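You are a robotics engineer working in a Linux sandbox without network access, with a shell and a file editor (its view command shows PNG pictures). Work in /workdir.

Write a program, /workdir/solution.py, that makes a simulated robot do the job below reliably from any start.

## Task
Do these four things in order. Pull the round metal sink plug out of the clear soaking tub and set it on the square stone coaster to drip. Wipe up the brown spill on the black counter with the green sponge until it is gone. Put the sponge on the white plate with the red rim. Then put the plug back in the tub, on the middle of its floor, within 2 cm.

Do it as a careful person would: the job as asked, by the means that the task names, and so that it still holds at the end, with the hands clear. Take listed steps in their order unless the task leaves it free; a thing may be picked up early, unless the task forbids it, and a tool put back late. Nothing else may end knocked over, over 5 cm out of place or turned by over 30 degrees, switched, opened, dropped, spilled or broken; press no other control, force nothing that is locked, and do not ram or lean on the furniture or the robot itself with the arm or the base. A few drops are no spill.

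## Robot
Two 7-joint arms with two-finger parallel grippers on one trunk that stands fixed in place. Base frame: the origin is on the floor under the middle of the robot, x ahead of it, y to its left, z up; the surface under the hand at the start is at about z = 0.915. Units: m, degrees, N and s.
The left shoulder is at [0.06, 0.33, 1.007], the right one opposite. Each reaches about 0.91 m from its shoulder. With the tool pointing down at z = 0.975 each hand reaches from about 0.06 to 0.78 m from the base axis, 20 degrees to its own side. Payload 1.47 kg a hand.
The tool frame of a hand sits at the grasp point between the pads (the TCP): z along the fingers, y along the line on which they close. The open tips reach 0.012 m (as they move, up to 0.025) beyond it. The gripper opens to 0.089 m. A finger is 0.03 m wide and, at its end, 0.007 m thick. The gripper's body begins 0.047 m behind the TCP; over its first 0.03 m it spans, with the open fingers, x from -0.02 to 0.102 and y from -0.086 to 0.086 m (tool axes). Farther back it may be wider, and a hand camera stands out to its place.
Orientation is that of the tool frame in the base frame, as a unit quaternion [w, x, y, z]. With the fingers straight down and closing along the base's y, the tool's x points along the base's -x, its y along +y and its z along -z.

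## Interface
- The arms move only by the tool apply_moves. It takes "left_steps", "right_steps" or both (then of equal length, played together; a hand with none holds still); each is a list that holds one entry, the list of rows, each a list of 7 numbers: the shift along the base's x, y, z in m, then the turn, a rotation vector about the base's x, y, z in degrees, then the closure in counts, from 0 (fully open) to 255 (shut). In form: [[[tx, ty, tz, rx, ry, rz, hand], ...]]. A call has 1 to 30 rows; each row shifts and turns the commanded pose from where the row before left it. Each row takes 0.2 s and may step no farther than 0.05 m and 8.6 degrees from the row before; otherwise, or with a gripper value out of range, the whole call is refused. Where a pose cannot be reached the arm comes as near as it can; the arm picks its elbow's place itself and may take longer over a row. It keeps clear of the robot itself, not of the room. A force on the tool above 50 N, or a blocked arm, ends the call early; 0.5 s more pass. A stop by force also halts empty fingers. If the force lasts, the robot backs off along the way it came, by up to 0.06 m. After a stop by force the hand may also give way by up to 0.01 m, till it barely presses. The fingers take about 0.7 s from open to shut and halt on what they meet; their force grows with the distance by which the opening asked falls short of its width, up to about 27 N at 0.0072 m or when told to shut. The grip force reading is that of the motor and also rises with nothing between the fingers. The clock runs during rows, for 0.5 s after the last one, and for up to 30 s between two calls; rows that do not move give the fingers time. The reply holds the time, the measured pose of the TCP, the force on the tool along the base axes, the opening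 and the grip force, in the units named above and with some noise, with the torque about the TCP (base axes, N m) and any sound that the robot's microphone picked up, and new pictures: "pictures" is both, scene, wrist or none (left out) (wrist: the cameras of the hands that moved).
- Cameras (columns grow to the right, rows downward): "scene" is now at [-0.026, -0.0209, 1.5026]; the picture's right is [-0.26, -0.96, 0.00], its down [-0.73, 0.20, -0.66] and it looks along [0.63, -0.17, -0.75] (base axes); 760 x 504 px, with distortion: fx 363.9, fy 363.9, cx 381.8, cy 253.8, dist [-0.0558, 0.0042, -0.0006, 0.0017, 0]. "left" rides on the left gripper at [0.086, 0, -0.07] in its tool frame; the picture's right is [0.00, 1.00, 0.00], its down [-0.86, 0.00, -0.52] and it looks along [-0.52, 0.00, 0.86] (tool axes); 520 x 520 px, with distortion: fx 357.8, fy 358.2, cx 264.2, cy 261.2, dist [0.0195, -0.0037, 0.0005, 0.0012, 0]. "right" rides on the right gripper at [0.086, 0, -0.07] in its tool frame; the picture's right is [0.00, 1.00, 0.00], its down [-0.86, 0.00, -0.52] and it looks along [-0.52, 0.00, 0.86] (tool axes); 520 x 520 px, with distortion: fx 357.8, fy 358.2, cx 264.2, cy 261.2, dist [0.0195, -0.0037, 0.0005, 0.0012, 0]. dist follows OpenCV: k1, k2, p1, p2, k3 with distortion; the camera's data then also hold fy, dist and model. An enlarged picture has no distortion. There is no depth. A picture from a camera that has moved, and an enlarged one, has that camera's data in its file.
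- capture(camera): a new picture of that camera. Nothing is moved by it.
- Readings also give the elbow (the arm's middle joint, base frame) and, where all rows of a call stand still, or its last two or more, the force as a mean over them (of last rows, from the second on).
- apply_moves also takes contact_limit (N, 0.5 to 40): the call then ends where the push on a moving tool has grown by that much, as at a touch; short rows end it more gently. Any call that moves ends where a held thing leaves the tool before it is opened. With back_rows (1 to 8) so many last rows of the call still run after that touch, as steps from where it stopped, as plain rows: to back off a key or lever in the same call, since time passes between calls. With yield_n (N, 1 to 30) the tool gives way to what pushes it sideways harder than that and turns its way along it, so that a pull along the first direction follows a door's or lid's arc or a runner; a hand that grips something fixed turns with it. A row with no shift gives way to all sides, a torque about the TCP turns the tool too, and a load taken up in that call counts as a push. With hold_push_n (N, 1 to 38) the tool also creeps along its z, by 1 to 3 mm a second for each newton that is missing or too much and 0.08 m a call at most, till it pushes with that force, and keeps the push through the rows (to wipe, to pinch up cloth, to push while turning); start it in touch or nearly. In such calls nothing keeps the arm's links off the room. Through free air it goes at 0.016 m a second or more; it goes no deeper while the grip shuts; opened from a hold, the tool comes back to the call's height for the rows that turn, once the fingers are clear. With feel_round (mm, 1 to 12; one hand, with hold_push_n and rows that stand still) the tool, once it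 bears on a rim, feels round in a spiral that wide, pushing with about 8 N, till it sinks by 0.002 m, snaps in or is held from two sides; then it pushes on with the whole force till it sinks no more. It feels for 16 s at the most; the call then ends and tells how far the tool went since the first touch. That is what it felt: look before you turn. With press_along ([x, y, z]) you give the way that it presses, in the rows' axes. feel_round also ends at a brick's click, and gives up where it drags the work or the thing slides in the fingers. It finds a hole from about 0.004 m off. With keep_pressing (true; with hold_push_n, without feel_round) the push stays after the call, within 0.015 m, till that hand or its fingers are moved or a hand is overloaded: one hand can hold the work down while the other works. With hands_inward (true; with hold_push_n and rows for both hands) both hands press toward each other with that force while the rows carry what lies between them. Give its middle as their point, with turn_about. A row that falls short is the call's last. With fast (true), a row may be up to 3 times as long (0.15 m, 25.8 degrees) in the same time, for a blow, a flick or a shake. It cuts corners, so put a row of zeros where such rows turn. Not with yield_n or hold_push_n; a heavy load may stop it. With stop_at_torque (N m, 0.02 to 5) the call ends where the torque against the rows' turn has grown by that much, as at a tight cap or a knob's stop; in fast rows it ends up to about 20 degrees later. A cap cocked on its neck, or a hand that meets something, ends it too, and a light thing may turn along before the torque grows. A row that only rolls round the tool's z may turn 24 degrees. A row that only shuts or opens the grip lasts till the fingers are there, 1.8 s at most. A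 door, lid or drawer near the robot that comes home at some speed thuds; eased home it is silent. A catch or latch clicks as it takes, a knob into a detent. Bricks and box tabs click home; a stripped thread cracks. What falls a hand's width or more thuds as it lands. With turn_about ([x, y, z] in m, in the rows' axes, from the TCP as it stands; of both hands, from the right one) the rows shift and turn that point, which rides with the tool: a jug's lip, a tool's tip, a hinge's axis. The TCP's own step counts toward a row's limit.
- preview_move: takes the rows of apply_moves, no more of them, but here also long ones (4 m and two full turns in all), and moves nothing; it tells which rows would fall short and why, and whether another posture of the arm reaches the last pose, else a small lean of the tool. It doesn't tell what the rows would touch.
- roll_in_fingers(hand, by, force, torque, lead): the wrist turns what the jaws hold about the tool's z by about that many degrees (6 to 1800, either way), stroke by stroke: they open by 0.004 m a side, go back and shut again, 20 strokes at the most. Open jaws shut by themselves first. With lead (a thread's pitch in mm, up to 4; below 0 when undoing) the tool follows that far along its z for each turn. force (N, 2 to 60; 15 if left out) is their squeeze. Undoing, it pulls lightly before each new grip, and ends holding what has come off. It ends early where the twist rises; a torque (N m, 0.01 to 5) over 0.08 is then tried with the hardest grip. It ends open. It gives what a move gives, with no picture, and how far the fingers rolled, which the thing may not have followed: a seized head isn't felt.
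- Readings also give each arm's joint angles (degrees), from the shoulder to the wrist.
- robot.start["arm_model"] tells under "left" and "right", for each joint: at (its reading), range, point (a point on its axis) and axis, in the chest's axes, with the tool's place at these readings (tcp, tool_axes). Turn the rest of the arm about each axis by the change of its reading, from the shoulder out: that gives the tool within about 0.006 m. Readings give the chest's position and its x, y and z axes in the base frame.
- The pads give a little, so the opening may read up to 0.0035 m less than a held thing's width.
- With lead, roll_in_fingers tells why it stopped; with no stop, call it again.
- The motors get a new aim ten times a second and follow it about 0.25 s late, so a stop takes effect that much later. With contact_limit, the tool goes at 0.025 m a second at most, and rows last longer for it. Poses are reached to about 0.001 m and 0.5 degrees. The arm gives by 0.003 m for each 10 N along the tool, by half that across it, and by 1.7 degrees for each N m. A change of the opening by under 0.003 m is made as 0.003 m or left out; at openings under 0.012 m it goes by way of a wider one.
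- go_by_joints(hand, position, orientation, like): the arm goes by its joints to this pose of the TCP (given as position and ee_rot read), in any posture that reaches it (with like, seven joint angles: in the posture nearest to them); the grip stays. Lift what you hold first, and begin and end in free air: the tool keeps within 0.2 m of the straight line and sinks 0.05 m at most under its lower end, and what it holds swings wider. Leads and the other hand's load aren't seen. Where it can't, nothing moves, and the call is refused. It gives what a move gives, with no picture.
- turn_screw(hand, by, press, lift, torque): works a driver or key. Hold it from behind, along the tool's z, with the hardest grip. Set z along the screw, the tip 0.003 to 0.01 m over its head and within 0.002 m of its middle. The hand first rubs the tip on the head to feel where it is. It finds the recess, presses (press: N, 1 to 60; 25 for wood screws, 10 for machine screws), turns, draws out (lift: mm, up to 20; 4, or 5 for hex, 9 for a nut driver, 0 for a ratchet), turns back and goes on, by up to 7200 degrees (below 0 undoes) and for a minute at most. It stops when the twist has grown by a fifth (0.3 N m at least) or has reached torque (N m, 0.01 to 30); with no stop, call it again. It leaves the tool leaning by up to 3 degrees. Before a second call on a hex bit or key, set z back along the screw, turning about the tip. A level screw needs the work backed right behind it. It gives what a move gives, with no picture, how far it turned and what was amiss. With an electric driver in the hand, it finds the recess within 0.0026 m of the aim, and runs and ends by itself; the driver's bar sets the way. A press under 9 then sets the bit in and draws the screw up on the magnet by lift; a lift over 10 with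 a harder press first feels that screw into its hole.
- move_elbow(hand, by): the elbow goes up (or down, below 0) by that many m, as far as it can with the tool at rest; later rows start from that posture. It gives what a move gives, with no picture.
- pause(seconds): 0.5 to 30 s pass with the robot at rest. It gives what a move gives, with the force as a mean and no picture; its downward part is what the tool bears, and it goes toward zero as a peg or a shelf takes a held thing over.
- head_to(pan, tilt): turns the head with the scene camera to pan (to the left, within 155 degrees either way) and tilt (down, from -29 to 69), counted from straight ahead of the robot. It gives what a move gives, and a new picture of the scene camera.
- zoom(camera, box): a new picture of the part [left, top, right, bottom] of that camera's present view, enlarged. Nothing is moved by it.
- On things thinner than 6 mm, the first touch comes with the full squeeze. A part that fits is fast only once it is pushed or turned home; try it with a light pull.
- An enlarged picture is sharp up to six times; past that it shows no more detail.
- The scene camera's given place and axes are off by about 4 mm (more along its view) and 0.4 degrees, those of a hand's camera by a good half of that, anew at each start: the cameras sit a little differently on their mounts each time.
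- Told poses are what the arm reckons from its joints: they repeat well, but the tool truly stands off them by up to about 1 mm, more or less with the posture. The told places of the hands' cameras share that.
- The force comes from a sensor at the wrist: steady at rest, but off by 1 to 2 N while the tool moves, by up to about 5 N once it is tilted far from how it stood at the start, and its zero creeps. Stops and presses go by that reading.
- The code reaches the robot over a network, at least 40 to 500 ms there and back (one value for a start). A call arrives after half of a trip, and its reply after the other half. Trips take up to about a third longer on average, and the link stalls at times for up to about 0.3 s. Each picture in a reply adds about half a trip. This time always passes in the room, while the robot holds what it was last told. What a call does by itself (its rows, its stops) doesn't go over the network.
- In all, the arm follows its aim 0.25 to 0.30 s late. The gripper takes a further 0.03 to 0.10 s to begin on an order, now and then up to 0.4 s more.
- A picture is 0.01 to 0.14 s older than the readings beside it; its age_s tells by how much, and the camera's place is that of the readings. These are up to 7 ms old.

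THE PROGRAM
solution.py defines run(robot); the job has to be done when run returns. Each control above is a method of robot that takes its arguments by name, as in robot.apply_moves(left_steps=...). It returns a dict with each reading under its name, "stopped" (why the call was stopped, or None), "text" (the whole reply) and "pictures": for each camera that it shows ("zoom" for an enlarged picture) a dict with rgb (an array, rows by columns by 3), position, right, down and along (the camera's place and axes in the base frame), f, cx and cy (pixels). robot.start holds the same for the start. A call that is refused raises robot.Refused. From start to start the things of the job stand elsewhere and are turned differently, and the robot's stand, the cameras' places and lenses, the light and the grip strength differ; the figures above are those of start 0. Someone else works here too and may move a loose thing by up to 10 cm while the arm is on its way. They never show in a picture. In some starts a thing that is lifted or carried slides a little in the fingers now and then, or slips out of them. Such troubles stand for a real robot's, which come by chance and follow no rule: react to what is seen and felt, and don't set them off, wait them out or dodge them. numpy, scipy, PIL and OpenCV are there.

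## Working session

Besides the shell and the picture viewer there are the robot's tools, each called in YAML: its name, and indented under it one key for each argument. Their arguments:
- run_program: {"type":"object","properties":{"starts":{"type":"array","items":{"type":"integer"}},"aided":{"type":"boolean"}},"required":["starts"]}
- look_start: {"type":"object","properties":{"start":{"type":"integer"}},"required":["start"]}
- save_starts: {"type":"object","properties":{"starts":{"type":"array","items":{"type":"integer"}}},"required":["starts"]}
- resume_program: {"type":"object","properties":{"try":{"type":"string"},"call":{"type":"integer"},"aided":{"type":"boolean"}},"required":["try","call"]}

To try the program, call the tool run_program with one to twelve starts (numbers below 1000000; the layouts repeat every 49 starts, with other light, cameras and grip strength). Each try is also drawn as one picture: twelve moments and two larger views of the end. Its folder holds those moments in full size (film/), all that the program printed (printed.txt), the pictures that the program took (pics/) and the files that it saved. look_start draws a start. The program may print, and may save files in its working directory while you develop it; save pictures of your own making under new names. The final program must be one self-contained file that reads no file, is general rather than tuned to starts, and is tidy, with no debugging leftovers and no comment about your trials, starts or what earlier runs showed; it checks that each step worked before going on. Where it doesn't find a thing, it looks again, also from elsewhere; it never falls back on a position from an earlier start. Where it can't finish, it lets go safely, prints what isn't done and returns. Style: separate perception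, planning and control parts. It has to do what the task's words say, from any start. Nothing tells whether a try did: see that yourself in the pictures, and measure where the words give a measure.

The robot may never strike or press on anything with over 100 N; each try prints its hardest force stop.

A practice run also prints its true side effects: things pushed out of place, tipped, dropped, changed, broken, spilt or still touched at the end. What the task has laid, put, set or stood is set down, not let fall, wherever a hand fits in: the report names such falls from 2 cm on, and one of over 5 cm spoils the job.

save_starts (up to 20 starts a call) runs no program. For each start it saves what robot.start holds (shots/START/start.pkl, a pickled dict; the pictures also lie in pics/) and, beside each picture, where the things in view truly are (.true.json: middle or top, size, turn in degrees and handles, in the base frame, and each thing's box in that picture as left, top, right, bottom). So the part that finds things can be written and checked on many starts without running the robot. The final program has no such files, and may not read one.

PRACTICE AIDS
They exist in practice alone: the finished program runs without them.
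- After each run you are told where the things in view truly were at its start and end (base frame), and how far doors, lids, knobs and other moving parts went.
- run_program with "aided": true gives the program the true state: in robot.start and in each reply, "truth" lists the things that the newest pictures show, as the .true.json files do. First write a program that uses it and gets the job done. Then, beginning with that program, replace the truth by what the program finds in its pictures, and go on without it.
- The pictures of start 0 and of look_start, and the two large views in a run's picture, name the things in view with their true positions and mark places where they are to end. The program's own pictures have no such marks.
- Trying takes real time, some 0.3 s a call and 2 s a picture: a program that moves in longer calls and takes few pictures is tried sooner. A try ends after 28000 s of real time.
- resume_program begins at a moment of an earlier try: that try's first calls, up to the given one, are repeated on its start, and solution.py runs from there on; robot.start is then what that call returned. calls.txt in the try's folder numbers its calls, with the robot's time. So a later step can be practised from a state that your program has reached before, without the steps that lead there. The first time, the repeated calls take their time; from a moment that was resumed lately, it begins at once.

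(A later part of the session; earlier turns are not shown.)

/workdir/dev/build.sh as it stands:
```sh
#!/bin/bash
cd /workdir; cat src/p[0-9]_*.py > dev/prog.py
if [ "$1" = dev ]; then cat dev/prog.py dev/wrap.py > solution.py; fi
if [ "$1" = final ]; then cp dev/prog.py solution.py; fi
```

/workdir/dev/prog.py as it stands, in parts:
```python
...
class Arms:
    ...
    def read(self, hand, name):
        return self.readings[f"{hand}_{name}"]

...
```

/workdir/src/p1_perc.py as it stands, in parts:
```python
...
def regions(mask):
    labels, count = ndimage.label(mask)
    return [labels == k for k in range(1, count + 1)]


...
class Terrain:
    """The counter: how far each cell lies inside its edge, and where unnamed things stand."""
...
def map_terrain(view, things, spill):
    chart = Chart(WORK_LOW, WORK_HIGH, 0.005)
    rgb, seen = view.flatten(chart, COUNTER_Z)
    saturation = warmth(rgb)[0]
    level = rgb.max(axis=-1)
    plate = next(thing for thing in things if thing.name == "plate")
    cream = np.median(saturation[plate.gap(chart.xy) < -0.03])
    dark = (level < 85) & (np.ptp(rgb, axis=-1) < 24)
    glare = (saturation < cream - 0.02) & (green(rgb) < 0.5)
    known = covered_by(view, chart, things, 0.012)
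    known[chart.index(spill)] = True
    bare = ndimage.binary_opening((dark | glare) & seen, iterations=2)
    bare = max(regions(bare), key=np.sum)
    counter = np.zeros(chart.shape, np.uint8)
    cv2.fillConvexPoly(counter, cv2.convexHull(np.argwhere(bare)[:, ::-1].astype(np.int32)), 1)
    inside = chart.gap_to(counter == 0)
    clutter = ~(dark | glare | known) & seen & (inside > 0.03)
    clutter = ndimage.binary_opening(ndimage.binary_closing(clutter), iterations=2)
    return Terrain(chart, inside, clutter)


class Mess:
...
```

```bash
cd /workdir; cat src/p2_plan.py
```

```text
# ======================================================================================
# Planning
# ======================================================================================

SHOULDER = {"left": np.array([0.06, 0.33, 1.007]), "right": np.array([0.06, -0.33, 1.007])}
WRIST_BACK, WRIST_ASIDE = 0.247, 0.076     # place of the wrist's middle from the TCP
SPAN_LEAST, SPAN_MOST = 0.29, 0.638        # easy range from shoulder to wrist
LEAN_MOST = 36.0
FULL_OPENING, FINGER_HALF_WIDTH = 0.0888, 0.015
CLUTTER_HEIGHT = 0.07
FADE_LENGTH = 0.055                        # rubbing this far leaves a third of a film


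@dataclass
class Pose:
    """`facing` is the bearing of the hand's camera side; `lean` (degrees, x and y) tips the fingers from plumb."""
    position: np.ndarray
    facing: float
    lean: np.ndarray = field(default_factory=lambda: np.zeros(2))

    @property
    def axes(self):
        tip = Rotation.from_rotvec([self.lean[1], -self.lean[0], 0], degrees=True)
        return (tip * Rotation.from_euler("xz", [180, self.facing], degrees=True)).as_matrix()

    def to_base(self, points):
        return np.asarray(points) @ self.axes.T + self.position

    def to_tool(self, points):
        return (np.asarray(points) - self.position) @ self.axes

    def backed(self, by):
        return replace(self, position=self.position - by * self.axes[:, 2])

    def raised(self, by):
        return replace(self, position=self.position + [0, 0, by])

    def toward(self, other, share):
        return Pose(self.position + share * (other.position - self.position),
                    self.facing + share * (other.facing - self.facing),
                    self.lean + share * (other.lean - self.lean))


def outward(hand, xy):
    return bearing(np.asarray(xy)[:2] - SHOULDER[hand][:2])


def nearest_turn(angle, to, period=360.0):
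    return to + (angle - to + period / 2) % period - period / 2


def span(hand, pose):
    """Distance from the shoulder to the wrist."""
    along = pose.axes[:, 2]
    arm = pose.position - WRIST_BACK * along - SHOULDER[hand]
    axial = arm @ along
    return np.hypot(axial, np.linalg.norm(arm - axial * along) - WRIST_ASIDE)


def leaned_to_reach(hand, pose):
    """The pose, with the fingers leaning away from the shoulder as far as the reach calls for."""
    step = 0.5 * unit(outward(hand, pose.position))
    while span(hand, pose) > SPAN_MOST and np.linalg.norm(pose.lean) < LEAN_MOST:
        pose = replace(pose, lean=pose.lean + step)
    return pose


def lean_needed(hand, xy, z):
    return float(np.linalg.norm(leaned_to_reach(hand, Pose(np.array([*xy, z]), 0.0)).lean))


def strain(hand, places, z):
    """How awkward it is for a hand to work at all of these places."""
    lean = max(lean_needed(hand, xy, z) for xy in places)
    nearest = min(span(hand, Pose(np.array([*xy, z]), 0.0, lean * unit(outward(hand, xy)))) for xy in places)
    return lean + 400 * max(0.0, SPAN_LEAST - nearest)


def tip_reach(opening):
    """How far the fingertips stand beyond the TCP."""
    return np.interp(opening, [0.0, 0.02, 0.033, 0.047, 0.061, 0.075, 0.089],
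                     [0.0245, 0.025, 0.0246, 0.0232, 0.0204, 0.017, 0.012])


def finger_points(opening):
    """Convex outlines of the two fingers, in tool axes."""
    inner, tip = opening / 2 - 0.002, tip_reach(opening) + 0.002
    profile = [(inner, tip), (inner + 0.013, tip), (inner, -0.05), (inner + 0.05, -0.05), (inner + 0.025, -0.005)]
    return [np.array([(x, side * y, z) for x in (-0.018, 0.018) for y, z in profile]) for side in (-1, 1)]


def prism(xy, low, high):
    return np.array([(*point, z) for point in xy for z in (low, high)])


def plug_grasp(hand, plug, lean):
    """Fingers on both sides of the knob, their tips just clear of the disc."""
    facing = outward(hand, plug.xy)
    pose = Pose(np.array([*plug.xy, plug.foot + KNOB_HEIGHT]), facing, lean * unit(facing))
    cos, sin = unit(lean)
    return pose.backed(tip_reach(0.02) - (KNOB_HEIGHT - 0.0085 - FINGER_HALF_WIDTH * sin) / cos)


def sponge_grasp(hand, sponge):
    """Fingers across the middle of the sponge; leaning only where it lies too far away."""
    facing = nearest_turn(sponge.yaw, outward(hand, sponge.xy), 180.0)
    pose = leaned_to_reach(hand, Pose(np.array([*sponge.xy, sponge.foot + 0.032]), facing))
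    tips = [(x, y * (opening / 2 + 0.007), tip_reach(opening)) for opening in (0.045, 0.06, 0.075)
            for x in (-FINGER_HALF_WIDTH, FINGER_HALF_WIDTH) for y in (-1, 1)]
    pose = pose.raised(max(0.0, sponge.foot + 0.002 - pose.to_base(tips)[:, 2].min()))
    back = (pose.position[2] - sponge.foot - SPONGE_HEIGHT / 2) * np.radians(pose.lean)
    return replace(pose, position=pose.position - [*back, 0])


@dataclass
class Load:
    """A thing in a hand, in tool axes."""
    name: str
    hand: str
    foot: np.ndarray      # middle of its underside
    hull: np.ndarray
    lean: np.ndarray      # the hand's lean, seen from its facing, that keeps the thing level
    radius: float

    @classmethod
    def taken(cls, hand, thing, pose):
        if thing.name == "plug":
            outline, height, radius = [PLUG_RADIUS * unit(a) for a in range(0, 360, 30)], 0.006, PLUG_RADIUS
        else:
            corners = np.array([(1, 1), (1, -1), (-1, -1), (-1, 1)]) * SPONGE_SIZE / 2
            outline, height, radius = turned(corners, thing.yaw), SPONGE_HEIGHT, np.hypot(*SPONGE_SIZE) / 2
        hull = prism(thing.xy + outline, thing.foot, thing.foot + height)
        return cls(thing.name, hand, pose.to_tool([*thing.xy, thing.foot]), pose.to_tool(hull),
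                   turned(pose.lean, -pose.facing), radius)

    def place(self, pose):
        """Where the thing is with the hand at this pose, and the z of its lowest point."""
        return pose.to_base(self.foot)[:2], pose.to_base(self.hull)[:, 2].min()

    def pose_at(self, xy, z, facing):
        """The hand's pose that brings the thing over xy, with its lowest point at z."""
        pose = Pose(np.array([*xy, z]), facing, turned(self.lean, facing))
        for _ in range(3):
            at, lowest = self.place(pose)
            pose = replace(pose, position=pose.position + [*(xy - at), z - lowest])
            pose = leaned_to_reach(self.hand, pose)
        return pose


def support_z(things, xy):
    """Height of what a thing at xy stands on."""
    floors = {"tub": TUB_FLOOR, "coaster": COASTER_HEIGHT, "plate": PLATE_FLOOR}
    under = [floors[t.name] for t in things if t.name in floors and t.gap(xy) < 0]
    return COUNTER_Z + max(under, default=0.0)


def resampled(path, step):
    path = np.asarray(path, float)
    along = np.concatenate([[0], np.cumsum(np.linalg.norm(np.diff(path, axis=0), axis=1))])
    marks = np.linspace(0, along[-1], max(2, int(np.ceil(along[-1] / step)) + 1))
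    return np.stack([np.interp(marks, along, column) for column in path.T], axis=-1)


def height_map(terrain, things, radius):
    """For each place of a load of this radius, the top of whatever would be under it."""
    top = np.where(terrain.chart.gap_to(terrain.clutter) < radius, COUNTER_Z + CLUTTER_HEIGHT, COUNTER_Z)
    for thing in things:
        near = thing.gap(terrain.chart.xy) < radius
        top[near] = np.maximum(top[near], thing.foot + MODELS[thing.name].height)
    return top


def plan_route(terrain, things, radius, start, goal):
    """Points (x, y, z of the load's underside) of a low way that avoids tall things and the counter's edge."""
    chart = terrain.chart
    top = height_map(terrain, things, radius + 0.015)
    roomy = ndimage.uniform_filter(top, 7) - COUNTER_Z
    cost = 1 + 60 * (top - COUNTER_Z + roomy) + 8 * ramp(terrain.inside, 0.10, 0.0)
    number = np.arange(cost.size).reshape(chart.shape)
    links = []
    for di, dj in [(0, 1), (1, -1), (1, 0), (1, 1), (1, 2), (1, -2), (2, 1), (2, -1)]:
        here = number[:-2, 2:-2].ravel()
        there = here + di * chart.shape[1] + dj
        links.append((np.hypot(di, dj) * (cost.flat[here] + cost.flat[there]), here, there))
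    weights, heres, theres = map(np.concatenate, zip(*links))
    graph = sparse.csr_matrix((weights, (heres, theres)), shape=(cost.size, cost.size))
    before = dijkstra(graph, False, number[chart.index(goal)], True)[1]
    path, node = [start], before[number[chart.index(start)]]
    while node >= 0:
        path.append(chart.xy.reshape(-1, 2)[node])
        node = before[node]
    path = resampled(path + [goal], 0.005)
    path[1:-1] = ndimage.uniform_filter1d(path, 5, axis=0, mode="nearest")[1:-1]
    z = np.maximum(top[chart.index(path)] + 0.016, COUNTER_Z + 0.024)
    return np.column_stack([path, ndimage.maximum_filter1d(z, 7, mode="nearest")])


def free_spot(terrain, things, spill, near, hands):
    """The nearest bare place for the sponge where these hands can take it with plumb fingers."""
    chart = terrain.chart
    wet = np.zeros(chart.shape, bool)
    wet[chart.index(spill)] = True
    fit = (height_map(terrain, things, 0.085) <= COUNTER_Z) & (terrain.inside > 0.09) & (chart.gap_to(wet) > 0.06)
    for hand in hands:
        out = np.linalg.norm(chart.xy - SHOULDER[hand][:2], axis=-1)
        fit &= (out > 0.30) & (out < 0.655)
    places = chart.xy[fit]
    return places[np.linalg.norm(places - near, axis=1).argmin()] if len(places) else None


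Wipe = namedtuple("Wipe", "facing path left")


def plan_wipe(chart, dirt, low_blocks, tall_blocks, facings):
    """The zigzag, over all facings, that leaves the least of `dirt`; it skirts what is blocked."""
    local = Chart.around((0, 0), 0.08, chart.cell).xy
    points = chart.xy[dirt > 0.05 * dirt.max()]
    best, least = None, np.inf
    for facing in facings:
        sole = box(SPONGE_SIZE)(turned(local, -facing))
        knuckles = box((0.04, 0.11))(turned(local, -facing))
        barred = (correlate(low_blocks | tall_blocks, sole < 0.001) + correlate(tall_blocks, knuckles < 0)) > 0.5
        if barred.all():
            continue
        nearest = ndimage.distance_transform_edt(barred, return_distances=False, return_indices=True)
        path = zigzag(points, facing)
        if chart.gap_to(barred)[chart.index(path[0])] > chart.gap_to(barred)[chart.index(path[-1])]:
            path = path[::-1]
        for _ in range(5):
            path = resampled(path, 0.004)
            cells = chart.index(path)
            path = np.where(barred[cells][:, None], chart.xy[nearest[0][cells], nearest[1][cells]], path)
        travel = np.zeros(chart.shape)
        np.add.at(travel, chart.index(path[1:]), np.linalg.norm(np.diff(path, axis=0), axis=1))
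        left = dirt * np.exp(-correlate(travel, sole < -0.003) / FADE_LENGTH)
        badness = left.sum() + 0.002 * dirt.sum() * abs(facing - facings[0]) / 90
        if badness < least:
            best, least = Wipe(facing, path, left), badness
    return best


def zigzag(points, facing):
    """Overlapping lanes along the sponge's length that cover the points."""
    along, across = turned(points, -facing).T
    low, high = across.min() + 0.008, across.max() - 0.008
    middle = (low + high) / 2
    half = max((high - low) / 2, 0.008)
    path = []
    for k, lane in enumerate(np.linspace(middle - half, middle + half, int(np.ceil(2 * half / 0.022)) + 1)):
        under = along[np.abs(across - lane) < SPONGE_SIZE[1] / 2]
        if len(under):
            ends = [(under.min() - 0.012, lane), (under.max() + 0.012, lane)]
            path += ends[::-1] if k % 2 else ends
    return turned(path, facing)
```

```bash
cd /workdir; cat src/p3_ctrl.py; cat dev/wrap.py
```

```text
# ======================================================================================
# Control
# ======================================================================================

TRAVEL_Z = 1.05                 # an empty hand passes over everything at this height
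PARKED = {"left": Pose(np.array([0.20, 0.58, 1.23]), 0.0), "right": Pose(np.array([0.20, -0.60, 1.23]), 0.0)}
PLUG_OPENING, SPONGE_GRIP = 0.044, 0.040
WIPE_FORCE = 6.0
ATTEMPTS, WIPE_ROUNDS = 8, 8


class Setback(Exception):
    """Something went wrong that a fresh look and another attempt may put right."""


class Lost(Setback):
    """A thing is not where it was thought to be."""

    def __init__(self, name):
        super().__init__(f"the {name} is not where it was last seen")
        self.name = name


class Stuck(Exception):
    """The job cannot go on."""


class Arms:
    """Turns poses into rows, and keeps the newest readings."""

    def __init__(self, robot):
        self.robot = robot
        self.readings = robot.start
        self.closure = {"left": 0, "right": 0}

    def read(self, hand, name):
        return self.readings[f"{hand}_{name}"]

    def pose(self, hand):
        position = np.array(self.read(hand, "position"))
        w, x, y, z = self.read(hand, "ee_rot")
        axes = Rotation.from_quat([x, y, z, w]).as_matrix()
        along = axes[:, 2]
        lean = unit(bearing(along)) * np.degrees(np.arctan2(np.hypot(*along[:2]), -along[2]))
        side = Pose(position, 0.0, lean).axes.T @ axes[:, 0]
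        twist = self.read(hand, "joint angles")[6] * (1 if hand == "left" else -1)
        return Pose(position, nearest_turn(-bearing(side), outward(hand, position) + twist), lean)

    def rows(self, hand, poses, step, least=1):
        rows, last = [], self.pose(hand)
        for goal in poses:
            turn = abs(goal.facing - last.facing) + np.linalg.norm(goal.lean - last.lean)
            count = int(np.ceil(max(np.linalg.norm(goal.position - last.position) / step, turn / 8.0, least)))
            stages = [last.toward(goal, k / count) for k in range(count + 1)]
            for a, b in zip(stages, stages[1:]):
                spin = Rotation.from_matrix(b.axes @ a.axes.T).as_rotvec(degrees=True)
                rows.append([*(b.position - a.position).tolist(), *spin.tolist(), self.closure[hand]])
            last = goal
        return rows

    def play(self, rows, **options):
        """Runs the rows of one or both hands; returns why they were stopped, or None."""
        for first in range(0, max(map(len, rows.values())), 30):
            steps = {f"{hand}_steps": [rows[hand][first:first + 30]] for hand in rows}
            self.readings = self.robot.apply_moves(**steps, **options)
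            if self.readings["stopped"]:
                break
        return self.readings["stopped"]

    def move(self, hand, poses, step=0.04):
        """A move through free air."""
        stopped = self.play({hand: self.rows(hand, poses, step)})
        if stopped or np.linalg.norm(self.pose(hand).position - poses[-1].position) > 0.012:
            raise Setback(f"the {hand} hand did not arrive: {stopped or 'out of reach'}")

    def feel(self, hand, pose, force):
        """A slow move that ends at a touch; returns how far it fell short of the pose."""
        self.play({hand: self.rows(hand, [pose], 0.003)}, contact_limit=force)
        return float(np.linalg.norm(self.pose(hand).position - pose.position))

    def rub(self, hand, poses, force):
        """Follows the poses' x and y while pressing down; returns why it was stopped, or None."""
        rows = [[row[0], row[1], 0, 0, 0, 0, row[6]] for row in self.rows(hand, poses, 0.05)]
        return self.play({hand: rows}, hold_push_n=force)

    def aim_fingers(self, hand, opening):
        self.closure[hand] = int(round(255 * np.clip(1 - opening / FULL_OPENING, 0, 1)))

    def grip(self, hand, opening):
        self.aim_fingers(hand, opening)
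        self.play({hand: [[0, 0, 0, 0, 0, 0, self.closure[hand]]] * 2})

    def travel(self, hand, goal):
        """Takes an empty hand to the goal, over the top of everything."""
        here = self.pose(hand)
        way = [goal]
        if distance(here.position, goal.position) > 0.04 or abs(here.facing - goal.facing) > 20:
            ends = [end.backed(max(0.0, TRAVEL_Z - end.position[2]) / -end.axes[2, 2]) for end in (here, goal)]
            way = ends + way
        self.move(hand, [leaned_to_reach(hand, pose) for pose in way])

    def is_parked(self, hand):
        return np.linalg.norm(self.pose(hand).position - PARKED[hand].position) < 0.02

    def park(self, hand):
        if not self.is_parked(hand):
            here = self.pose(hand)
            lifted = leaned_to_reach(hand, here.backed(max(0.0, 1.12 - here.position[2])))
            self.move(hand, [lifted, PARKED[hand]])

    def park_both(self):
        """Swings both hands apart at once, from the poses that they start in."""
        count = max(len(self.rows(hand, [PARKED[hand]], 0.04)) for hand in PARKED)
        self.play({hand: self.rows(hand, [PARKED[hand]], 0.04, count) for hand in PARKED})


class Cameras:
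    """Takes views, with the robot's own parts and its load marked as blockers."""

    def __init__(self, robot, arms):
        self.robot, self.arms = robot, arms
        self.pictures = dict(robot.start["pictures"])
        self.mounts = {}
        for hand in SHOULDER:
            pose, picture = arms.pose(hand), self.pictures[hand]
            self.mounts[hand] = {key: np.asarray(picture[key]) @ pose.axes for key in ("right", "down", "along")}
            self.mounts[hand]["position"] = pose.to_tool(picture["position"])

    def turn_head(self, pan, tilt):
        self.pictures["scene"] = self.robot.head_to(pan=pan, tilt=tilt)["pictures"]["scene"]

    def blockers(self, camera, load):
        found = []
        for hand in SHOULDER:
            pose = self.arms.pose(hand)
            found += [pose.to_base(finger) for finger in finger_points(self.arms.read(hand, "gripper_width"))]
            if load and load.hand == hand:
                found.append(pose.to_base(load.foot + 1.15 * (load.hull - load.foot)))
            if camera == "scene":
                joints = [SHOULDER[hand], np.array(self.arms.read(hand, "elbow")),
                          pose.backed(WRIST_BACK).position, pose.backed(0.08).position]
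                ball = 0.085 * np.vstack([np.eye(3), -np.eye(3)])
                found += [np.vstack([a + ball, b + ball]) for a, b in zip(joints, joints[1:])]
        return found

    def whole(self, camera, load=None):
        return View(self.robot.capture(camera=camera)["pictures"][camera], self.blockers(camera, load))

    def close_up(self, camera, xy, half, load=None, shift=(0.0, 0.0)):
        """An enlarged view of the counter round xy; `shift` corrects the camera's stated place."""
        lens = dict(self.pictures[camera])
        if camera in self.mounts:
            pose = self.arms.pose(camera)
            lens.update({key: pose.axes @ axis for key, axis in self.mounts[camera].items()})
            lens["position"] += pose.position
        ring = [np.asarray(xy) + half * unit(angle) for angle in range(0, 360, 30)]
        pixels = project(lens, prism(ring, COUNTER_Z, COUNTER_Z + 0.04), distort=False)
        size = np.array(lens["rgb"].shape[1::-1])
        pixels = np.clip(pixels[np.isfinite(pixels).all(axis=1)], 0, size)
        if len(pixels) == 0 or np.ptp(pixels, axis=0).min() < 20:
            return self.whole(camera, load)
        frame = [int(edge) for edge in (*pixels.min(axis=0), *pixels.max(axis=0))]
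        picture = dict(self.robot.zoom(camera=camera, box=frame)["pictures"]["zoom"])
        picture["position"] = np.asarray(picture["position"]) + [*shift, 0.0]
        return View(picture, self.blockers(camera, load))


def vantage(hand, xy, height):
    """A pose from which the hand's camera looks straight down on xy, where there is least glare."""
    facing = outward(hand, xy)
    return Pose(np.array([*(xy - 0.04 * unit(facing)), COUNTER_Z + height]), facing, 24.0 * unit(facing))


class Job:
    def __init__(self, robot):
        self.robot = robot
        self.arms = Arms(robot)
        self.cameras = Cameras(robot, self.arms)
        self.things = {}
        self.load = None
        self.terrain = None
        self.spill = None

    # ---- Finding things ----

    def others(self, *names):
        return [thing for name, thing in self.things.items() if name not in names]

    def spot(self, view, name, near=None, within=0.13):
        """Looks for a thing in a view, at the height of what it stands on."""
        movable = name in ("plug", "sponge")
        foot = support_z(self.others(name), near) if movable and near is not None else COUNTER_Z
        thing = find(view, name, near, within, foot)
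        if thing and movable and support_z(self.others(name), thing.xy) != foot:
            thing = find(view, name, thing.xy, 0.015, support_z(self.others(name), thing.xy))
        return thing

    def look(self, hand, name, along_with=None):
        """Finds a thing near its last place with the hand's camera; returns how far off that was."""
        last = self.things[name]
        half = max(MODELS[name].radius, 0.085)
        for take in (lambda: self.cameras.close_up(hand, last.xy, half, self.load),
                     lambda: self.cameras.whole(hand, self.load)):
            view = take()
            if along_with:
                other = self.spot(view, along_with, self.things[along_with].xy)
                self.things[along_with] = other or self.things[along_with]
            thing = self.spot(view, name, last.xy)
            if thing:
                self.things[name] = thing
                return distance(thing.xy, last.xy)
        raise Lost(name)

    def search_views(self):
        """Views of the counter: the head's first, then others from the free hands."""
        for hand in SHOULDER:
            if not (self.load and self.load.hand == hand):
                self.arms.park(hand)
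        yield self.cameras.whole("scene", self.load)
        for hand, side in (("left", 1), ("right", -1)):
            if not self.load or (self.load.hand != hand and side * self.arms.pose(self.load.hand).position[1] < 0):
                for x, y in ((0.56, 0.10), (0.38, 0.10), (0.40, 0.32), (0.62, 0.30)):
                    self.arms.travel(hand, vantage(hand, np.array([x, side * y]), 0.30))
                    yield self.cameras.whole(hand, self.load)
                self.arms.park(hand)

    def search(self, name):
        """Looks over the whole counter for a thing."""
        for view in self.search_views():
            thing = self.spot(view, name)
            if thing:
                self.things[name] = thing
                return
        raise Stuck(f"the {name} is nowhere to be seen")

    def survey(self):
        self.arms.park_both()
        self.cameras.turn_head(0.0, 52.0)
        overview = View(self.cameras.pictures["scene"], self.cameras.blockers("scene", None))
        for name in ("plate", "coaster", "sponge", "tub"):
            self.things[name] = self.spot(overview, name)
            if self.things[name] is None:
                del self.things[name]
                self.search(name)
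        tub = self.things["tub"]
        closer = self.cameras.close_up("scene", tub.xy, 0.13)
        self.things["tub"] = tub = self.spot(closer, "tub", tub.xy, 0.04) or tub
        self.things["plug"] = self.spot(closer, "plug", tub.xy, 0.05) or Thing("plug", tub.xy, 0.0, COUNTER_Z, 0.0)
        self.search_spill(overview)
        self.terrain = map_terrain(overview, self.others(), self.spill)

    def search_spill(self, overview):
        chart = Chart(WORK_LOW, WORK_HIGH, 0.003)
        self.spill = find_spill(overview, chart, self.others())
        if self.spill is None:
            found = (find_spill(view, chart, self.others()) for view in self.search_views())
            self.spill = next((spill for spill in found if spill is not None), None)
        if self.spill is None:
            raise Stuck("the spill is nowhere to be seen")

    # ---- Taking, carrying and setting down ----

    def use(self, hand):
        self.arms.park("right" if hand == "left" else "left")

    def close_in(self, hand, name, grasp_for):
        """Brings the open hand near a thing in two stages, looking again at each; returns the grasp."""
        self.use(hand)
        for back in (0.11, 0.05):
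            for _ in range(3):
                self.arms.travel(hand, grasp_for(self.things[name]).backed(back))
                base = self.base_of(name)
                if self.look(hand, name, base if back > 0.1 else None) < 0.025:
                    break
        grasp = grasp_for(self.things[name])
        self.arms.move(hand, [leaned_to_reach(hand, grasp.backed(0.05))], 0.02)
        return grasp

    def base_of(self, name):
        under = [t.name for t in self.others("plug", "sponge") if t.gap(self.things[name].xy) < 0.02]
        return under[0] if under else None

    def holding(self):
        hand = self.load.hand
        opening = self.arms.read(hand, "gripper_width")
        if self.load.name == "plug":
            return 0.012 < opening < 0.030
        return self.arms.read(hand, "finger_force") > 2.5

    def check_load(self):
        """Notes a load that has left the fingers as lying under the hand."""
        if self.load and not self.holding():
            load, self.load = self.load, None
            pose = self.arms.pose(load.hand)
            xy = load.place(pose)[0]
            self.things[load.name] = Thing(load.name, xy, pose.facing, support_z(self.others(), xy), 0.0)
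            raise Setback(f"the {load.name} is not in the fingers")

    def take(self, hand, name, grasp, opening):
        short = self.arms.feel(hand, grasp, 4.0)
        if short > 0.012:
            raise Setback(f"the fingers met something above the {name}")
        if self.arms.readings["stopped"]:
            self.arms.move(hand, [self.arms.pose(hand).backed(0.002)])
        self.arms.grip(hand, opening)
        self.load = Load.taken(hand, self.things.pop(name), self.arms.pose(hand))
        self.check_load()

    def take_plug(self, goal):
        z = COUNTER_Z + 0.042
        hand = min(SHOULDER, key=lambda hand: strain(hand, [self.things["plug"].xy, goal], z))
        self.arms.aim_fingers(hand, PLUG_OPENING)

        def grasp_for(plug):
            return plug_grasp(hand, plug, max(lean_needed(hand, xy, z + 0.01) for xy in (plug.xy, goal)))

        self.take(hand, "plug", self.close_in(hand, "plug", grasp_for), 0.0)

    def take_sponge(self, goal, slack):
        """Takes the sponge with plumb fingers, in a hand that gets to the goal with at most `slack` of lean.

        Where no hand can do both, the sponge is first set down at a place between.
        """
        z = COUNTER_Z + 0.034
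        for _ in range(3):
            xy = self.things["sponge"].xy
            able = [hand for hand in SHOULDER if lean_needed(hand, goal, z + 0.01) <= slack]
            carrier = min(able or SHOULDER, key=lambda hand: strain(hand, [xy, goal], z))
            hand = carrier if lean_needed(carrier, xy, z) < 4 else min(SHOULDER, key=lambda h: strain(h, [xy], z))
            self.arms.aim_fingers(hand, FULL_OPENING)
            grasp = self.close_in(hand, "sponge", lambda sponge: sponge_grasp(hand, sponge))
            self.take(hand, "sponge", grasp, SPONGE_GRIP)
            if hand == carrier and np.linalg.norm(grasp.lean) < 4.5:
                return
            self.set_aside({hand, carrier})
        raise Setback("the sponge could not be brought within easy reach")

    def set_aside(self, hands):
        pose = self.arms.pose(self.load.hand)
        spot = free_spot(self.terrain, self.others(), self.spill, self.load.place(pose)[0], hands)
        if spot is None:
            raise Stuck("there is no free place on the counter")
        turn = outward(self.load.hand, spot) - outward(self.load.hand, pose.position)
        self.carry(spot, pose.facing + turn)
        self.set_down(spot, COUNTER_Z)

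    def carry(self, goal, facing):
        """Takes the load over the goal, as low as is safe."""
        load = self.load
        here = self.arms.pose(load.hand)
        start, lowest = load.place(here)
        route = plan_route(self.terrain, self.others(), load.radius, start, goal)
        route = np.vstack([route[:-1:4], route[-1:]])
        facings = np.linspace(here.facing, facing, len(route))
        poses = [load.pose_at(point[:2], point[2], turn) for point, turn in zip(route, facings)]
        try:
            if route[0, 2] > lowest + 0.003:
                self.arms.move(load.hand, poses[:1], 0.015)
                self.check_load()
            self.arms.move(load.hand, poses[1:], 0.025)
        finally:
            self.check_load()

    def set_down(self, xy, z):
        """Lowers the load till it rests at height z, lets go and backs off."""
        load, hand = self.load, self.load.hand
        facing = self.arms.pose(hand).facing
        self.arms.feel(hand, load.pose_at(xy, z - 0.012, facing), 3.0)
        self.check_load()
        pose = self.arms.pose(hand)
        if load.place(pose)[1] > z + 0.016:
            raise Setback(f"the {load.name} met something on its way down")
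        self.release()

    def release(self):
        load, self.load = self.load, None
        pose = self.arms.pose(load.hand)
        xy = load.place(pose)[0]
        self.things[load.name] = Thing(load.name, xy, pose.facing, support_z(self.others(), xy), 0.0)
        self.arms.grip(load.hand, PLUG_OPENING if load.name == "plug" else FULL_OPENING)
        self.arms.move(load.hand, [leaned_to_reach(load.hand, pose.backed(0.11))], 0.02)

    def deliver(self, base):
        """Sets the load on the middle of the coaster, plate or tub; returns how far off it ends."""
        name, hand = self.load.name, self.load.hand
        for _ in range(4):
            goal = self.things[base].xy
            self.carry(goal, outward(hand, goal))
            if self.look(hand, base) < 0.02:
                break
        goal = self.things[base].xy
        self.carry(goal, self.arms.pose(hand).facing)
        self.set_down(goal, support_z(self.others(), goal))
        self.look(hand, name, base)
        return distance(self.things[name].xy, self.things[base].xy)

    def persist(self, attempt):
        """Repeats an attempt till it reports success, searching for whatever gets lost."""
        for _ in range(ATTEMPTS):
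            try:
                if attempt():
                    return
            except Lost as lost:
                print(f"Looking again: {lost}.")
                self.search(lost.name)
            except Setback as setback:
                print(f"Trying again: {setback}.")
        raise Stuck("too many attempts failed")

    # ---- The four steps ----

    def put_plug(self, base, tolerance):
        def attempt():
            if not self.load:
                self.take_plug(self.things[base].xy)
            return self.deliver(base) < tolerance

        self.persist(attempt)

    def put_sponge(self):
        def attempt():
            goal = self.things["plate"].xy
            if self.load and lean_needed(self.load.hand, goal, COUNTER_Z + 0.044) > 21:
                self.set_aside(set(SHOULDER))
            if not self.load:
                self.take_sponge(goal, 21)
            return self.deliver("plate") < 0.03

        self.persist(attempt)

    def measure_spill(self):
        """Looks at the spill from straight above; returns the head camera's error at that place."""
        middle = self.spill.mean(axis=0)
        hand = min(SHOULDER, key=lambda hand: strain(hand, [middle], COUNTER_Z + 0.03))
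        chart = Chart.around(middle, 0.15, 0.002)
        self.use(hand)
        self.arms.aim_fingers(hand, FULL_OPENING)
        self.arms.travel(hand, vantage(hand, middle, 0.18))
        spill = find_spill(self.cameras.whole(hand), chart, self.others())
        if spill is None:
            return np.zeros(2)
        self.spill = spill
        return spill.mean(axis=0) - middle

    def wipe_spill(self):
        for hand in SHOULDER:
            self.arms.park(hand)
        middle = self.spill.mean(axis=0)
        first = self.cameras.close_up("scene", middle, 0.16)
        shift = self.measure_spill()
        first = View({**first.camera, "position": first.position + [*shift, 0.0]})
        mess = Mess(self.spill, first)

        def attempt():
            if not self.load:
                self.take_sponge(middle, 0.0)
            while mess.rounds < WIPE_ROUNDS:
                self.wipe_once(mess)
                hand = self.load.hand
                aside = middle + 0.19 * unit(90 if hand == "left" else -90) - [0.03, 0.0]
                self.carry(aside, self.arms.pose(hand).facing)
                mess.inspect(self.cameras.close_up("scene", middle, 0.16, self.load, shift), self.others())
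                if mess.gone():
                    break
            return True

        self.persist(attempt)
        if mess.puddles.any():
            print("Not done: some of the spill could not be wiped up.")

    def wipe_once(self, mess):
        load, hand, chart = self.load, self.load.hand, mess.chart
        ground = self.terrain.chart.index(chart.xy)
        low = self.terrain.inside[ground] < 0.005
        tall = self.terrain.clutter[ground]
        for thing in self.others():
            if MODELS[thing.name].height > 0.04:
                tall = tall | (thing.gap(chart.xy) < 0.008)
            else:
                low = low | (thing.gap(chart.xy) < 0.003)
        mess.dirt[chart.gap_to(low | tall) < 0.006] = 0.0
        ahead = outward(hand, mess.middle)
        facing = self.arms.pose(hand).facing
        facings = sorted(ahead + np.arange(-90, 90, 10), key=lambda turn: abs(turn - facing))
        wipe = plan_wipe(chart, mess.dirt, low, tall, facings)
        if wipe is None:
            raise Stuck("there is no room to wipe")
        self.carry(wipe.path[0], wipe.facing)
        self.arms.feel(hand, load.pose_at(wipe.path[0], COUNTER_Z - 0.01, wipe.facing), 3.0)
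        self.check_load()
        poses = [load.pose_at(xy, COUNTER_Z, wipe.facing) for xy in resampled(wipe.path, 0.012)[1:]]
        stopped = self.arms.rub(hand, poses, WIPE_FORCE)
        self.check_load()
        if stopped:
            raise Setback(f"the wiping was stopped: {stopped}")
        mess.wiped(wipe)

    # ---- The whole ----

    def let_go(self):
        """Sets down what is held, as gently as can be, and takes the hands away."""
        try:
            if self.load:
                self.set_aside({self.load.hand})
        except (Setback, Stuck, self.robot.Refused):
            if self.load:
                pose = self.arms.pose(self.load.hand)
                self.arms.feel(self.load.hand, pose.raised(COUNTER_Z + 0.02 - pose.position[2]), 3.0)
                self.release()
        for hand in SHOULDER:
            self.arms.park(hand)

    def work(self):
        steps = [("finding the things", self.survey),
                 ("setting the plug on the coaster", lambda: self.put_plug("coaster", 0.014)),
                 ("wiping up the spill", self.wipe_spill),
                 ("putting the sponge on the plate", self.put_sponge),
                 ("putting the plug back in the tub", lambda: self.put_plug("tub", 0.010))]
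        for number, (title, step) in enumerate(steps):
            try:
                step()
                print(f"Done: {title}.")
            except (Setback, Stuck, self.robot.Refused) as trouble:
                print(f"Not done: {', '.join(title for title, _ in steps[number:])} ({trouble}).")
                break
        try:
            self.let_go()
        except (Setback, self.robot.Refused) as trouble:
            print(f"The hands could not be parked: {trouble}.")


def run(robot):
    Job(robot).work()


# ---- development wrapper ----
import pickle as _pk, os as _os, time as _time
_TN = {'plug': 'plug', 'tub': 'soak tub', 'coaster': 'travertine coaster', 'sponge': 'green sponge', 'plate': 'side plate'}
_S = {'truth': {}, 'n': 0, 'clock': 0, 'views': 0}
class _R:
    def __init__(s, r): s._r = r; s.start = r.start; s.Refused = r.Refused; s._note(r.start)
    def _note(s, rep):
        if rep.get('pictures') and 'truth' in rep:
            _S['now'] = {t['name']: t for t in rep['truth']}
            for t in rep['truth']:
                n = t['name']
                if n in _TN.values():
                    o = _S['truth'].get(n); c = t.get('centre') or t.get('top')
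                    if o and distance(c, o.get('centre') or o.get('top')) > 0.004 and n not in ('plug', 'green sponge'):
                        print('   TRUTH moved', n, o.get('centre') or o.get('top'), '->', c)
                    _S['truth'][n] = t
    def __getattr__(s, name):
        f = getattr(s._r, name)
        def g(**k):
            rep = f(**k); _S['n'] += 1; s._note(rep); _S['clock'] = rep.get('clock', _S['clock'])
            if name == 'apply_moves':
                h = 'left' if 'left_steps' in k else 'right'
                st = rep['stopped']
                print('  #%d t%.0f %s n%d %s p%s F%s w%.4f ff%.1f q4 %.0f q7 %.0f el%s %s' % (_S['n'], rep['clock'], h[0], len(k[h + '_steps'][0]), {a: b for a, b in k.items() if 'steps' not in a} or '', rep[h + '_position'], rep[h + '_force'], rep[h + '_gripper_width'], rep[h + '_finger_force'], rep[h + '_joint angles'][3], rep[h + '_joint angles'][6], np.round(rep[h + '_elbow'], 2).tolist(), 'touch' if st and 'as much as was asked' in st else ('STOP ' + st if st else '')))
                for line in rep['text'].split('\n'):
                    if 'sound' in line or 'heard' in line or 'short' in line: print('   NOTE', line)
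            return rep
        return g
_vinit = View.__init__
def _vi(self, picture, blockers=()):
    _vinit(self, picture, blockers); _S['views'] += 1; self.id = _S['views']
    _pk.dump({'pic': {k: v for k, v in picture.items() if k != 'rgb'}, 'png': cv2.imencode('.png', np.asarray(picture['rgb'])[:, :, ::-1])[1], 'blockers': list(blockers), 'truth': dict(_S['truth']), 'now': list(_S.get('now', {})), 'call': _S['n']}, open('view%03d.pkl' % self.id, 'wb'))
View.__init__ = _vi
_find = find
def find(view, name, near=None, within=0.13, foot=COUNTER_Z):
    m = MODELS[name]; MODELS[name] = m._replace(least=-9)
    t = _find(view, name, near, within, foot); MODELS[name] = m
    T = _S['truth'].get(_TN[name]); e = ''
    if T:
        c = T.get('centre') or T.get('top'); e = 'err %s%s' % (np.round((t.xy - c[:2]) * 1000).astype(int).tolist(), '' if _TN[name] in _S.get('now', {}) else ' (old)')
        if T.get('tilt'): e += ' TILT %s' % T['tilt']
    print('   FIND v%d %s near %s foot %.3f -> %s yaw %.0f score %.2f %s %s' % (view.id, name, None if near is None else np.round(near, 3).tolist(), foot, np.round(t.xy, 3).tolist(), t.yaw, t.score, e, '' if t.score >= m.least else 'MISS'))
    return t if t.score >= m.least else None
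_insp = Mess.inspect
def _in(self, view, things):
    pre = self.dirt.max(); last = self.last[0]; _insp(self, view, things)
    print('   MESS v%d round %d predicted %.4f puddles %d dirt %.3f cells %d' % (view.id, self.rounds, pre, self.puddles.sum(), self.dirt.max(), (self.dirt > 0.01).sum()))
    im = self.last[0].copy(); im2 = im.copy(); im2[self.dirt > 0.01] = (0, 0, 255); im2[self.dirt > 0.029] = (0, 255, 0); im2[self.dirt > 0.09] = (255, 255, 0); im2[self.puddles] = (255, 0, 0)
    cv2.imwrite('mess%d.png' % self.rounds, np.hstack([im, im2])[::-1, ::-1, ::-1].astype(np.uint8))
Mess.inspect = _in
_pw = plan_wipe
def plan_wipe(*a):
    t = _time.time(); w = _pw(*a)
    if w: print('   WIPE facing %.0f length %.2f left %.3f  (%.1fs)' % (w.facing, np.linalg.norm(np.diff(w.path, axis=0), axis=1).sum(), w.left.max(), _time.time() - t))
    return w
def run(robot):
    job = Job(_R(robot)); job.work()
    if job.spill is not None and not job.load:
        job.arms.aim_fingers('left', FULL_OPENING)
        job.arms.travel('left', vantage('left', job.spill.mean(axis=0), 0.18)); v = job.cameras.whole('left')
        cv2.imwrite('after.png', v.rgb[:, :, ::-1]); job.arms.park('left')
```

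```bash
cd /workdir; cat dev/t_terr.py; cat dev/t_scene.py; cat dev/col.py; cat dev/mont.py; cat dev/vis.py
```

```text
import prog as P, numpy as np, cv2
from vis import load
from mont import mont
v=P.View(load('../runs/003_start4/pics/004_scene.png'))
th=[P.find(v,n) for n in ('plate','coaster','sponge','tub')]; print(th)
sp=P.find_spill(v,P.Chart(P.WORK_LOW,P.WORK_HIGH,0.003),th); print(sp.mean(0),len(sp))
T=P.map_terrain(v,th,sp); rgb,_=v.flatten(T.chart,0.915)
im=rgb.copy(); im[T.clutter]=(255,0,255); im[T.inside==0]*=0.3
r=P.plan_route(T,[t for t in th if t.name!='sponge'],0.057,np.array([0.44,0.42]),th[0].xy); im[T.chart.index(r[:,:2])]=(0,255,255); print(r[::8].round(3))
cv2.imwrite('m1.png',cv2.resize(im[::-1,::-1,::-1],None,fx=4,fy=4,interpolation=cv2.INTER_NEAREST))
p=P.Pose(np.zeros(3),180.); print(p.axes.round(2))
import prog as P, numpy as np, time, sys
from vis import load
from col import things
N={'plug':'plug','tub':'soak tub','coaster':'travertine coaster','sponge':'green sponge','plate':'side plate'}
for k in P.MODELS: P.MODELS[k]=P.MODELS[k]._replace(least=-1)
for s in range(30):
    th=things(s); v=P.View(load(f'../shots/{s}/pics/000_scene.png')); line='%2d'%s; t=time.time()
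    for n,tn in N.items():
        T=th.get(tn) or th['plug']; c=np.array((T.get('centre') or T.get('top'))[:2])
        f=P.find(v,n,foot=0.919 if n=='plug' else 0.915); d=(f.xy-c)*1000; sym=P.MODELS[n].symmetry
        dy=((f.yaw-T.get('yaw',90)+sym/2)%sym-sym/2) if sym else 0
        line+=' | %s %.2f %4.0f %4.0f %3.0f%s'%(n[:3],f.score,*d,dy,'!' if np.hypot(*d)>14 else ' ')
    print(line,'%.1fs'%(time.time()-t))
from vis import *
import os,pickle
def things(s):
    th={}
    for c in ['scene','left','right']:
        for t in json.load(open(f'../shots/{s}/pics/000_{c}.true.json'))['things']: th.setdefault(t['name'],t)
    return th
def samp(c,P):
    uv=project(c,np.array(P))
    if not(np.isfinite(uv).all() and 4<uv[0]<c['rgb'].shape[1]-4 and 4<uv[1]<c['rgb'].shape[0]-4): return None
    u,v=uv.round().astype(int); return np.median(c['rgb'][v-2:v+3,u-2:u+3].reshape(-1,3),0).astype(int)
def f(a): return '     -     ' if a is None else '%3d,%3d,%3d'%tuple(a)
if __name__=='__main__':
  print('      coaster    | plate       | sponge      | spill       | counter     | wood        | water')
  for s in range(0,30):
    th=things(s); sp=np.array(th['green sponge']['centre']); co=np.array(th['travertine coaster']['centre']); pl=np.array(th['side plate']['centre']); pg=np.array(th['plug']['centre'])
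    stc=sp+[-0.26,0,-0.015]
    a=np.radians(th['travertine coaster']['yaw']); R=np.array([[np.cos(a),np.sin(a)],[-np.sin(a),np.cos(a)]])
    d=np.abs(R@(stc-co)[:2])-0.048; gap=np.linalg.norm(np.maximum(d,0))
    d=np.abs((stc-pg)[:2])-[0.055,0.07]; gap2=np.linalg.norm(np.maximum(d,0))
    c=load(f'../shots/{s}/pics/000_scene.png')
    print('%2d'%s,' | '.join(f(samp(c,P)) for P in [co+[0,0,.005],pl,sp+[0,0,.015],stc+[0,0.02,0],stc+[0,0.12,0],[sp[0]-0.503,0.0 if abs(co[1])>0.08 else 0.2,0.915],pg+[0,0.05,0.005]]),'gap co %.3f tub %.3f edge %.3f'%(gap,gap2,co[0]-(sp[0]-0.51)))
import sys,cv2,numpy as np
def mont(files,out,cols=3,scale=1.0,labels=None):
    ims=[cv2.imread(f) if isinstance(f,str) else f for f in files]
    h=max(i.shape[0] for i in ims);w=max(i.shape[1] for i in ims)
    rows=(len(ims)+cols-1)//cols
    M=np.zeros((rows*h,cols*w,3),np.uint8)
    for k,i in enumerate(ims):
        i=i.copy()
        lab=labels[k] if labels else (files[k][-28:] if isinstance(files[k],str) else str(k))
        cv2.putText(i,lab,(5,18),0,0.55,(0,255,255),2)
        M[k//cols*h:k//cols*h+i.shape[0],k%cols*w:k%cols*w+i.shape[1]]=i
    if scale!=1: M=cv2.resize(M,None,fx=scale,fy=scale,interpolation=cv2.INTER_AREA)
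    cv2.imwrite(out,M)
if __name__=='__main__':
    mont(sys.argv[4:],sys.argv[1],int(sys.argv[2]),float(sys.argv[3]))
import numpy as np, cv2, json
def load(path):
    d=json.load(open(path[:-4]+'.json'))
    d={k:(np.array(v,float) if isinstance(v,list) else v) for k,v in d.items()}
    d['rgb']=cv2.imread(path)[:,:,::-1].copy()
    return d
def project(c,P):
    D=np.asarray(P,float)-c['position']
    z=D@c['along']; z=np.where(z>1e-3,z,np.nan)
    x=D@c['right']/z; y=D@c['down']/z
    if c.get('dist') is not None:
        k1,k2,p1,p2,k3=c['dist']; r2=x*x+y*y; s=1+k1*r2+k2*r2*r2+k3*r2**3
        x,y=x*s+2*p1*x*y+p2*(r2+2*x*x), y*s+p1*(r2+2*y*y)+2*p2*x*y
    return np.stack([c['f']*x+c['cx'],c.get('fy',c['f'])*y+c['cy']],-1)
def ortho(c,z,x0,x1,y0,y1,res):
    xs=np.arange(x1,x0,-res); ys=np.arange(y1,y0,-res)
    X,Y=np.meshgrid(xs,ys,indexing='ij')
    uv=np.nan_to_num(project(c,np.stack([X,Y,np.full_like(X,z)],-1)),nan=-9).astype(np.float32)
    return cv2.remap(c['rgb'],uv[...,0],uv[...,1],cv2.INTER_LINEAR),xs,ys
def grid(im,xs,ys,step=0.05):
    im=im.copy();res=xs[0]-xs[1]
    for x in np.arange(np.ceil(xs[-1]/step)*step,xs[0],step):
        r=int(round((xs[0]-x)/res)); im[r,::4]=(255,255,0); cv2.putText(im,'%.2f'%x,(0,r),0,0.35,(255,255,0))
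    for y in np.arange(np.ceil(ys[-1]/step)*step,ys[0],step):
        r=int(round((ys[0]-y)/res)); im[::4,r]=(255,255,0); cv2.putText(im,'%.2f'%y,(r,10),0,0.35,(255,255,0))
    return im
```

View /workdir/start0/pics/000_scene.png

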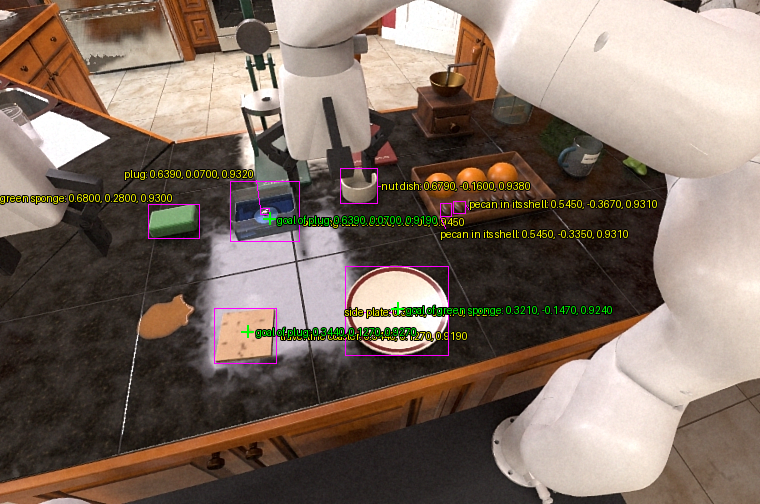

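```bash
cd /workdir; python3 - <<'E'
import re
s=open('src/p1_perc.py').read()
s=s.replace("""    clutter = ndimage.binary_opening(ndimage.binary_closing(clutter), iterations=2)
    return Terrain(chart, inside, clutter)""","""    clutter = ndimage.binary_opening(ndimage.binary_closing(clutter), iterations=2)
    for region in regions(clutter):
        clutter[region] = region.sum() * chart.cell ** 2 > 0.0015
    return Terrain(chart, inside, clutter)""")
open('src/p1_perc.py','w').write(s)
E
dev/build.sh dev; cd dev; python3 t_terr.py
```

```text
[Thing(name='plate', xy=array([ 0.334, -0.344]), yaw=0.0, foot=0.915, score=0.8636113703250885), Thing(name='coaster', xy=array([0.26  , 0.0365]), yaw=np.float64(6.0), foot=0.915, score=0.8979151304811239), Thing(name='sponge', xy=array([0.7375, 0.235 ]), yaw=np.float64(90.0), foot=0.915, score=0.5917569100856781), Thing(name='tub', xy=array([0.489, 0.021]), yaw=np.float64(90.0), foot=0.915, score=0.47593461722135544)]
[0.47049353 0.23421007] 695
[[ 0.44   0.42   0.939]
 [ 0.422  0.384  0.939]
 [ 0.41   0.347  0.939]
 [ 0.41   0.307  0.939]
 [ 0.41   0.267  0.939]
 [ 0.4    0.23   0.939]
 [ 0.382  0.194  0.939]
 [ 0.365  0.158  0.939]
 [ 0.353  0.121  0.94 ]
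 [ 0.345  0.083  0.94 ]
 [ 0.345  0.043  0.94 ]
 [ 0.345  0.003  0.94 ]
 [ 0.345 -0.037  0.94 ]
 [ 0.35  -0.076  0.94 ]
 [ 0.347 -0.115  0.939]
 [ 0.34  -0.153  0.939]
 [ 0.335 -0.192  0.951]
 [ 0.335 -0.232  0.951]
 [ 0.335 -0.272  0.951]
 [ 0.335 -0.311  0.951]]
[[-1.  0.  0.]
 [ 0.  1.  0.]
 [ 0.  0. -1.]][ WARN:0@6.455] global loadsave.cpp:1063 imwrite_ Unsupported depth image for selected encoder is fallbacked to CV_8U.
```

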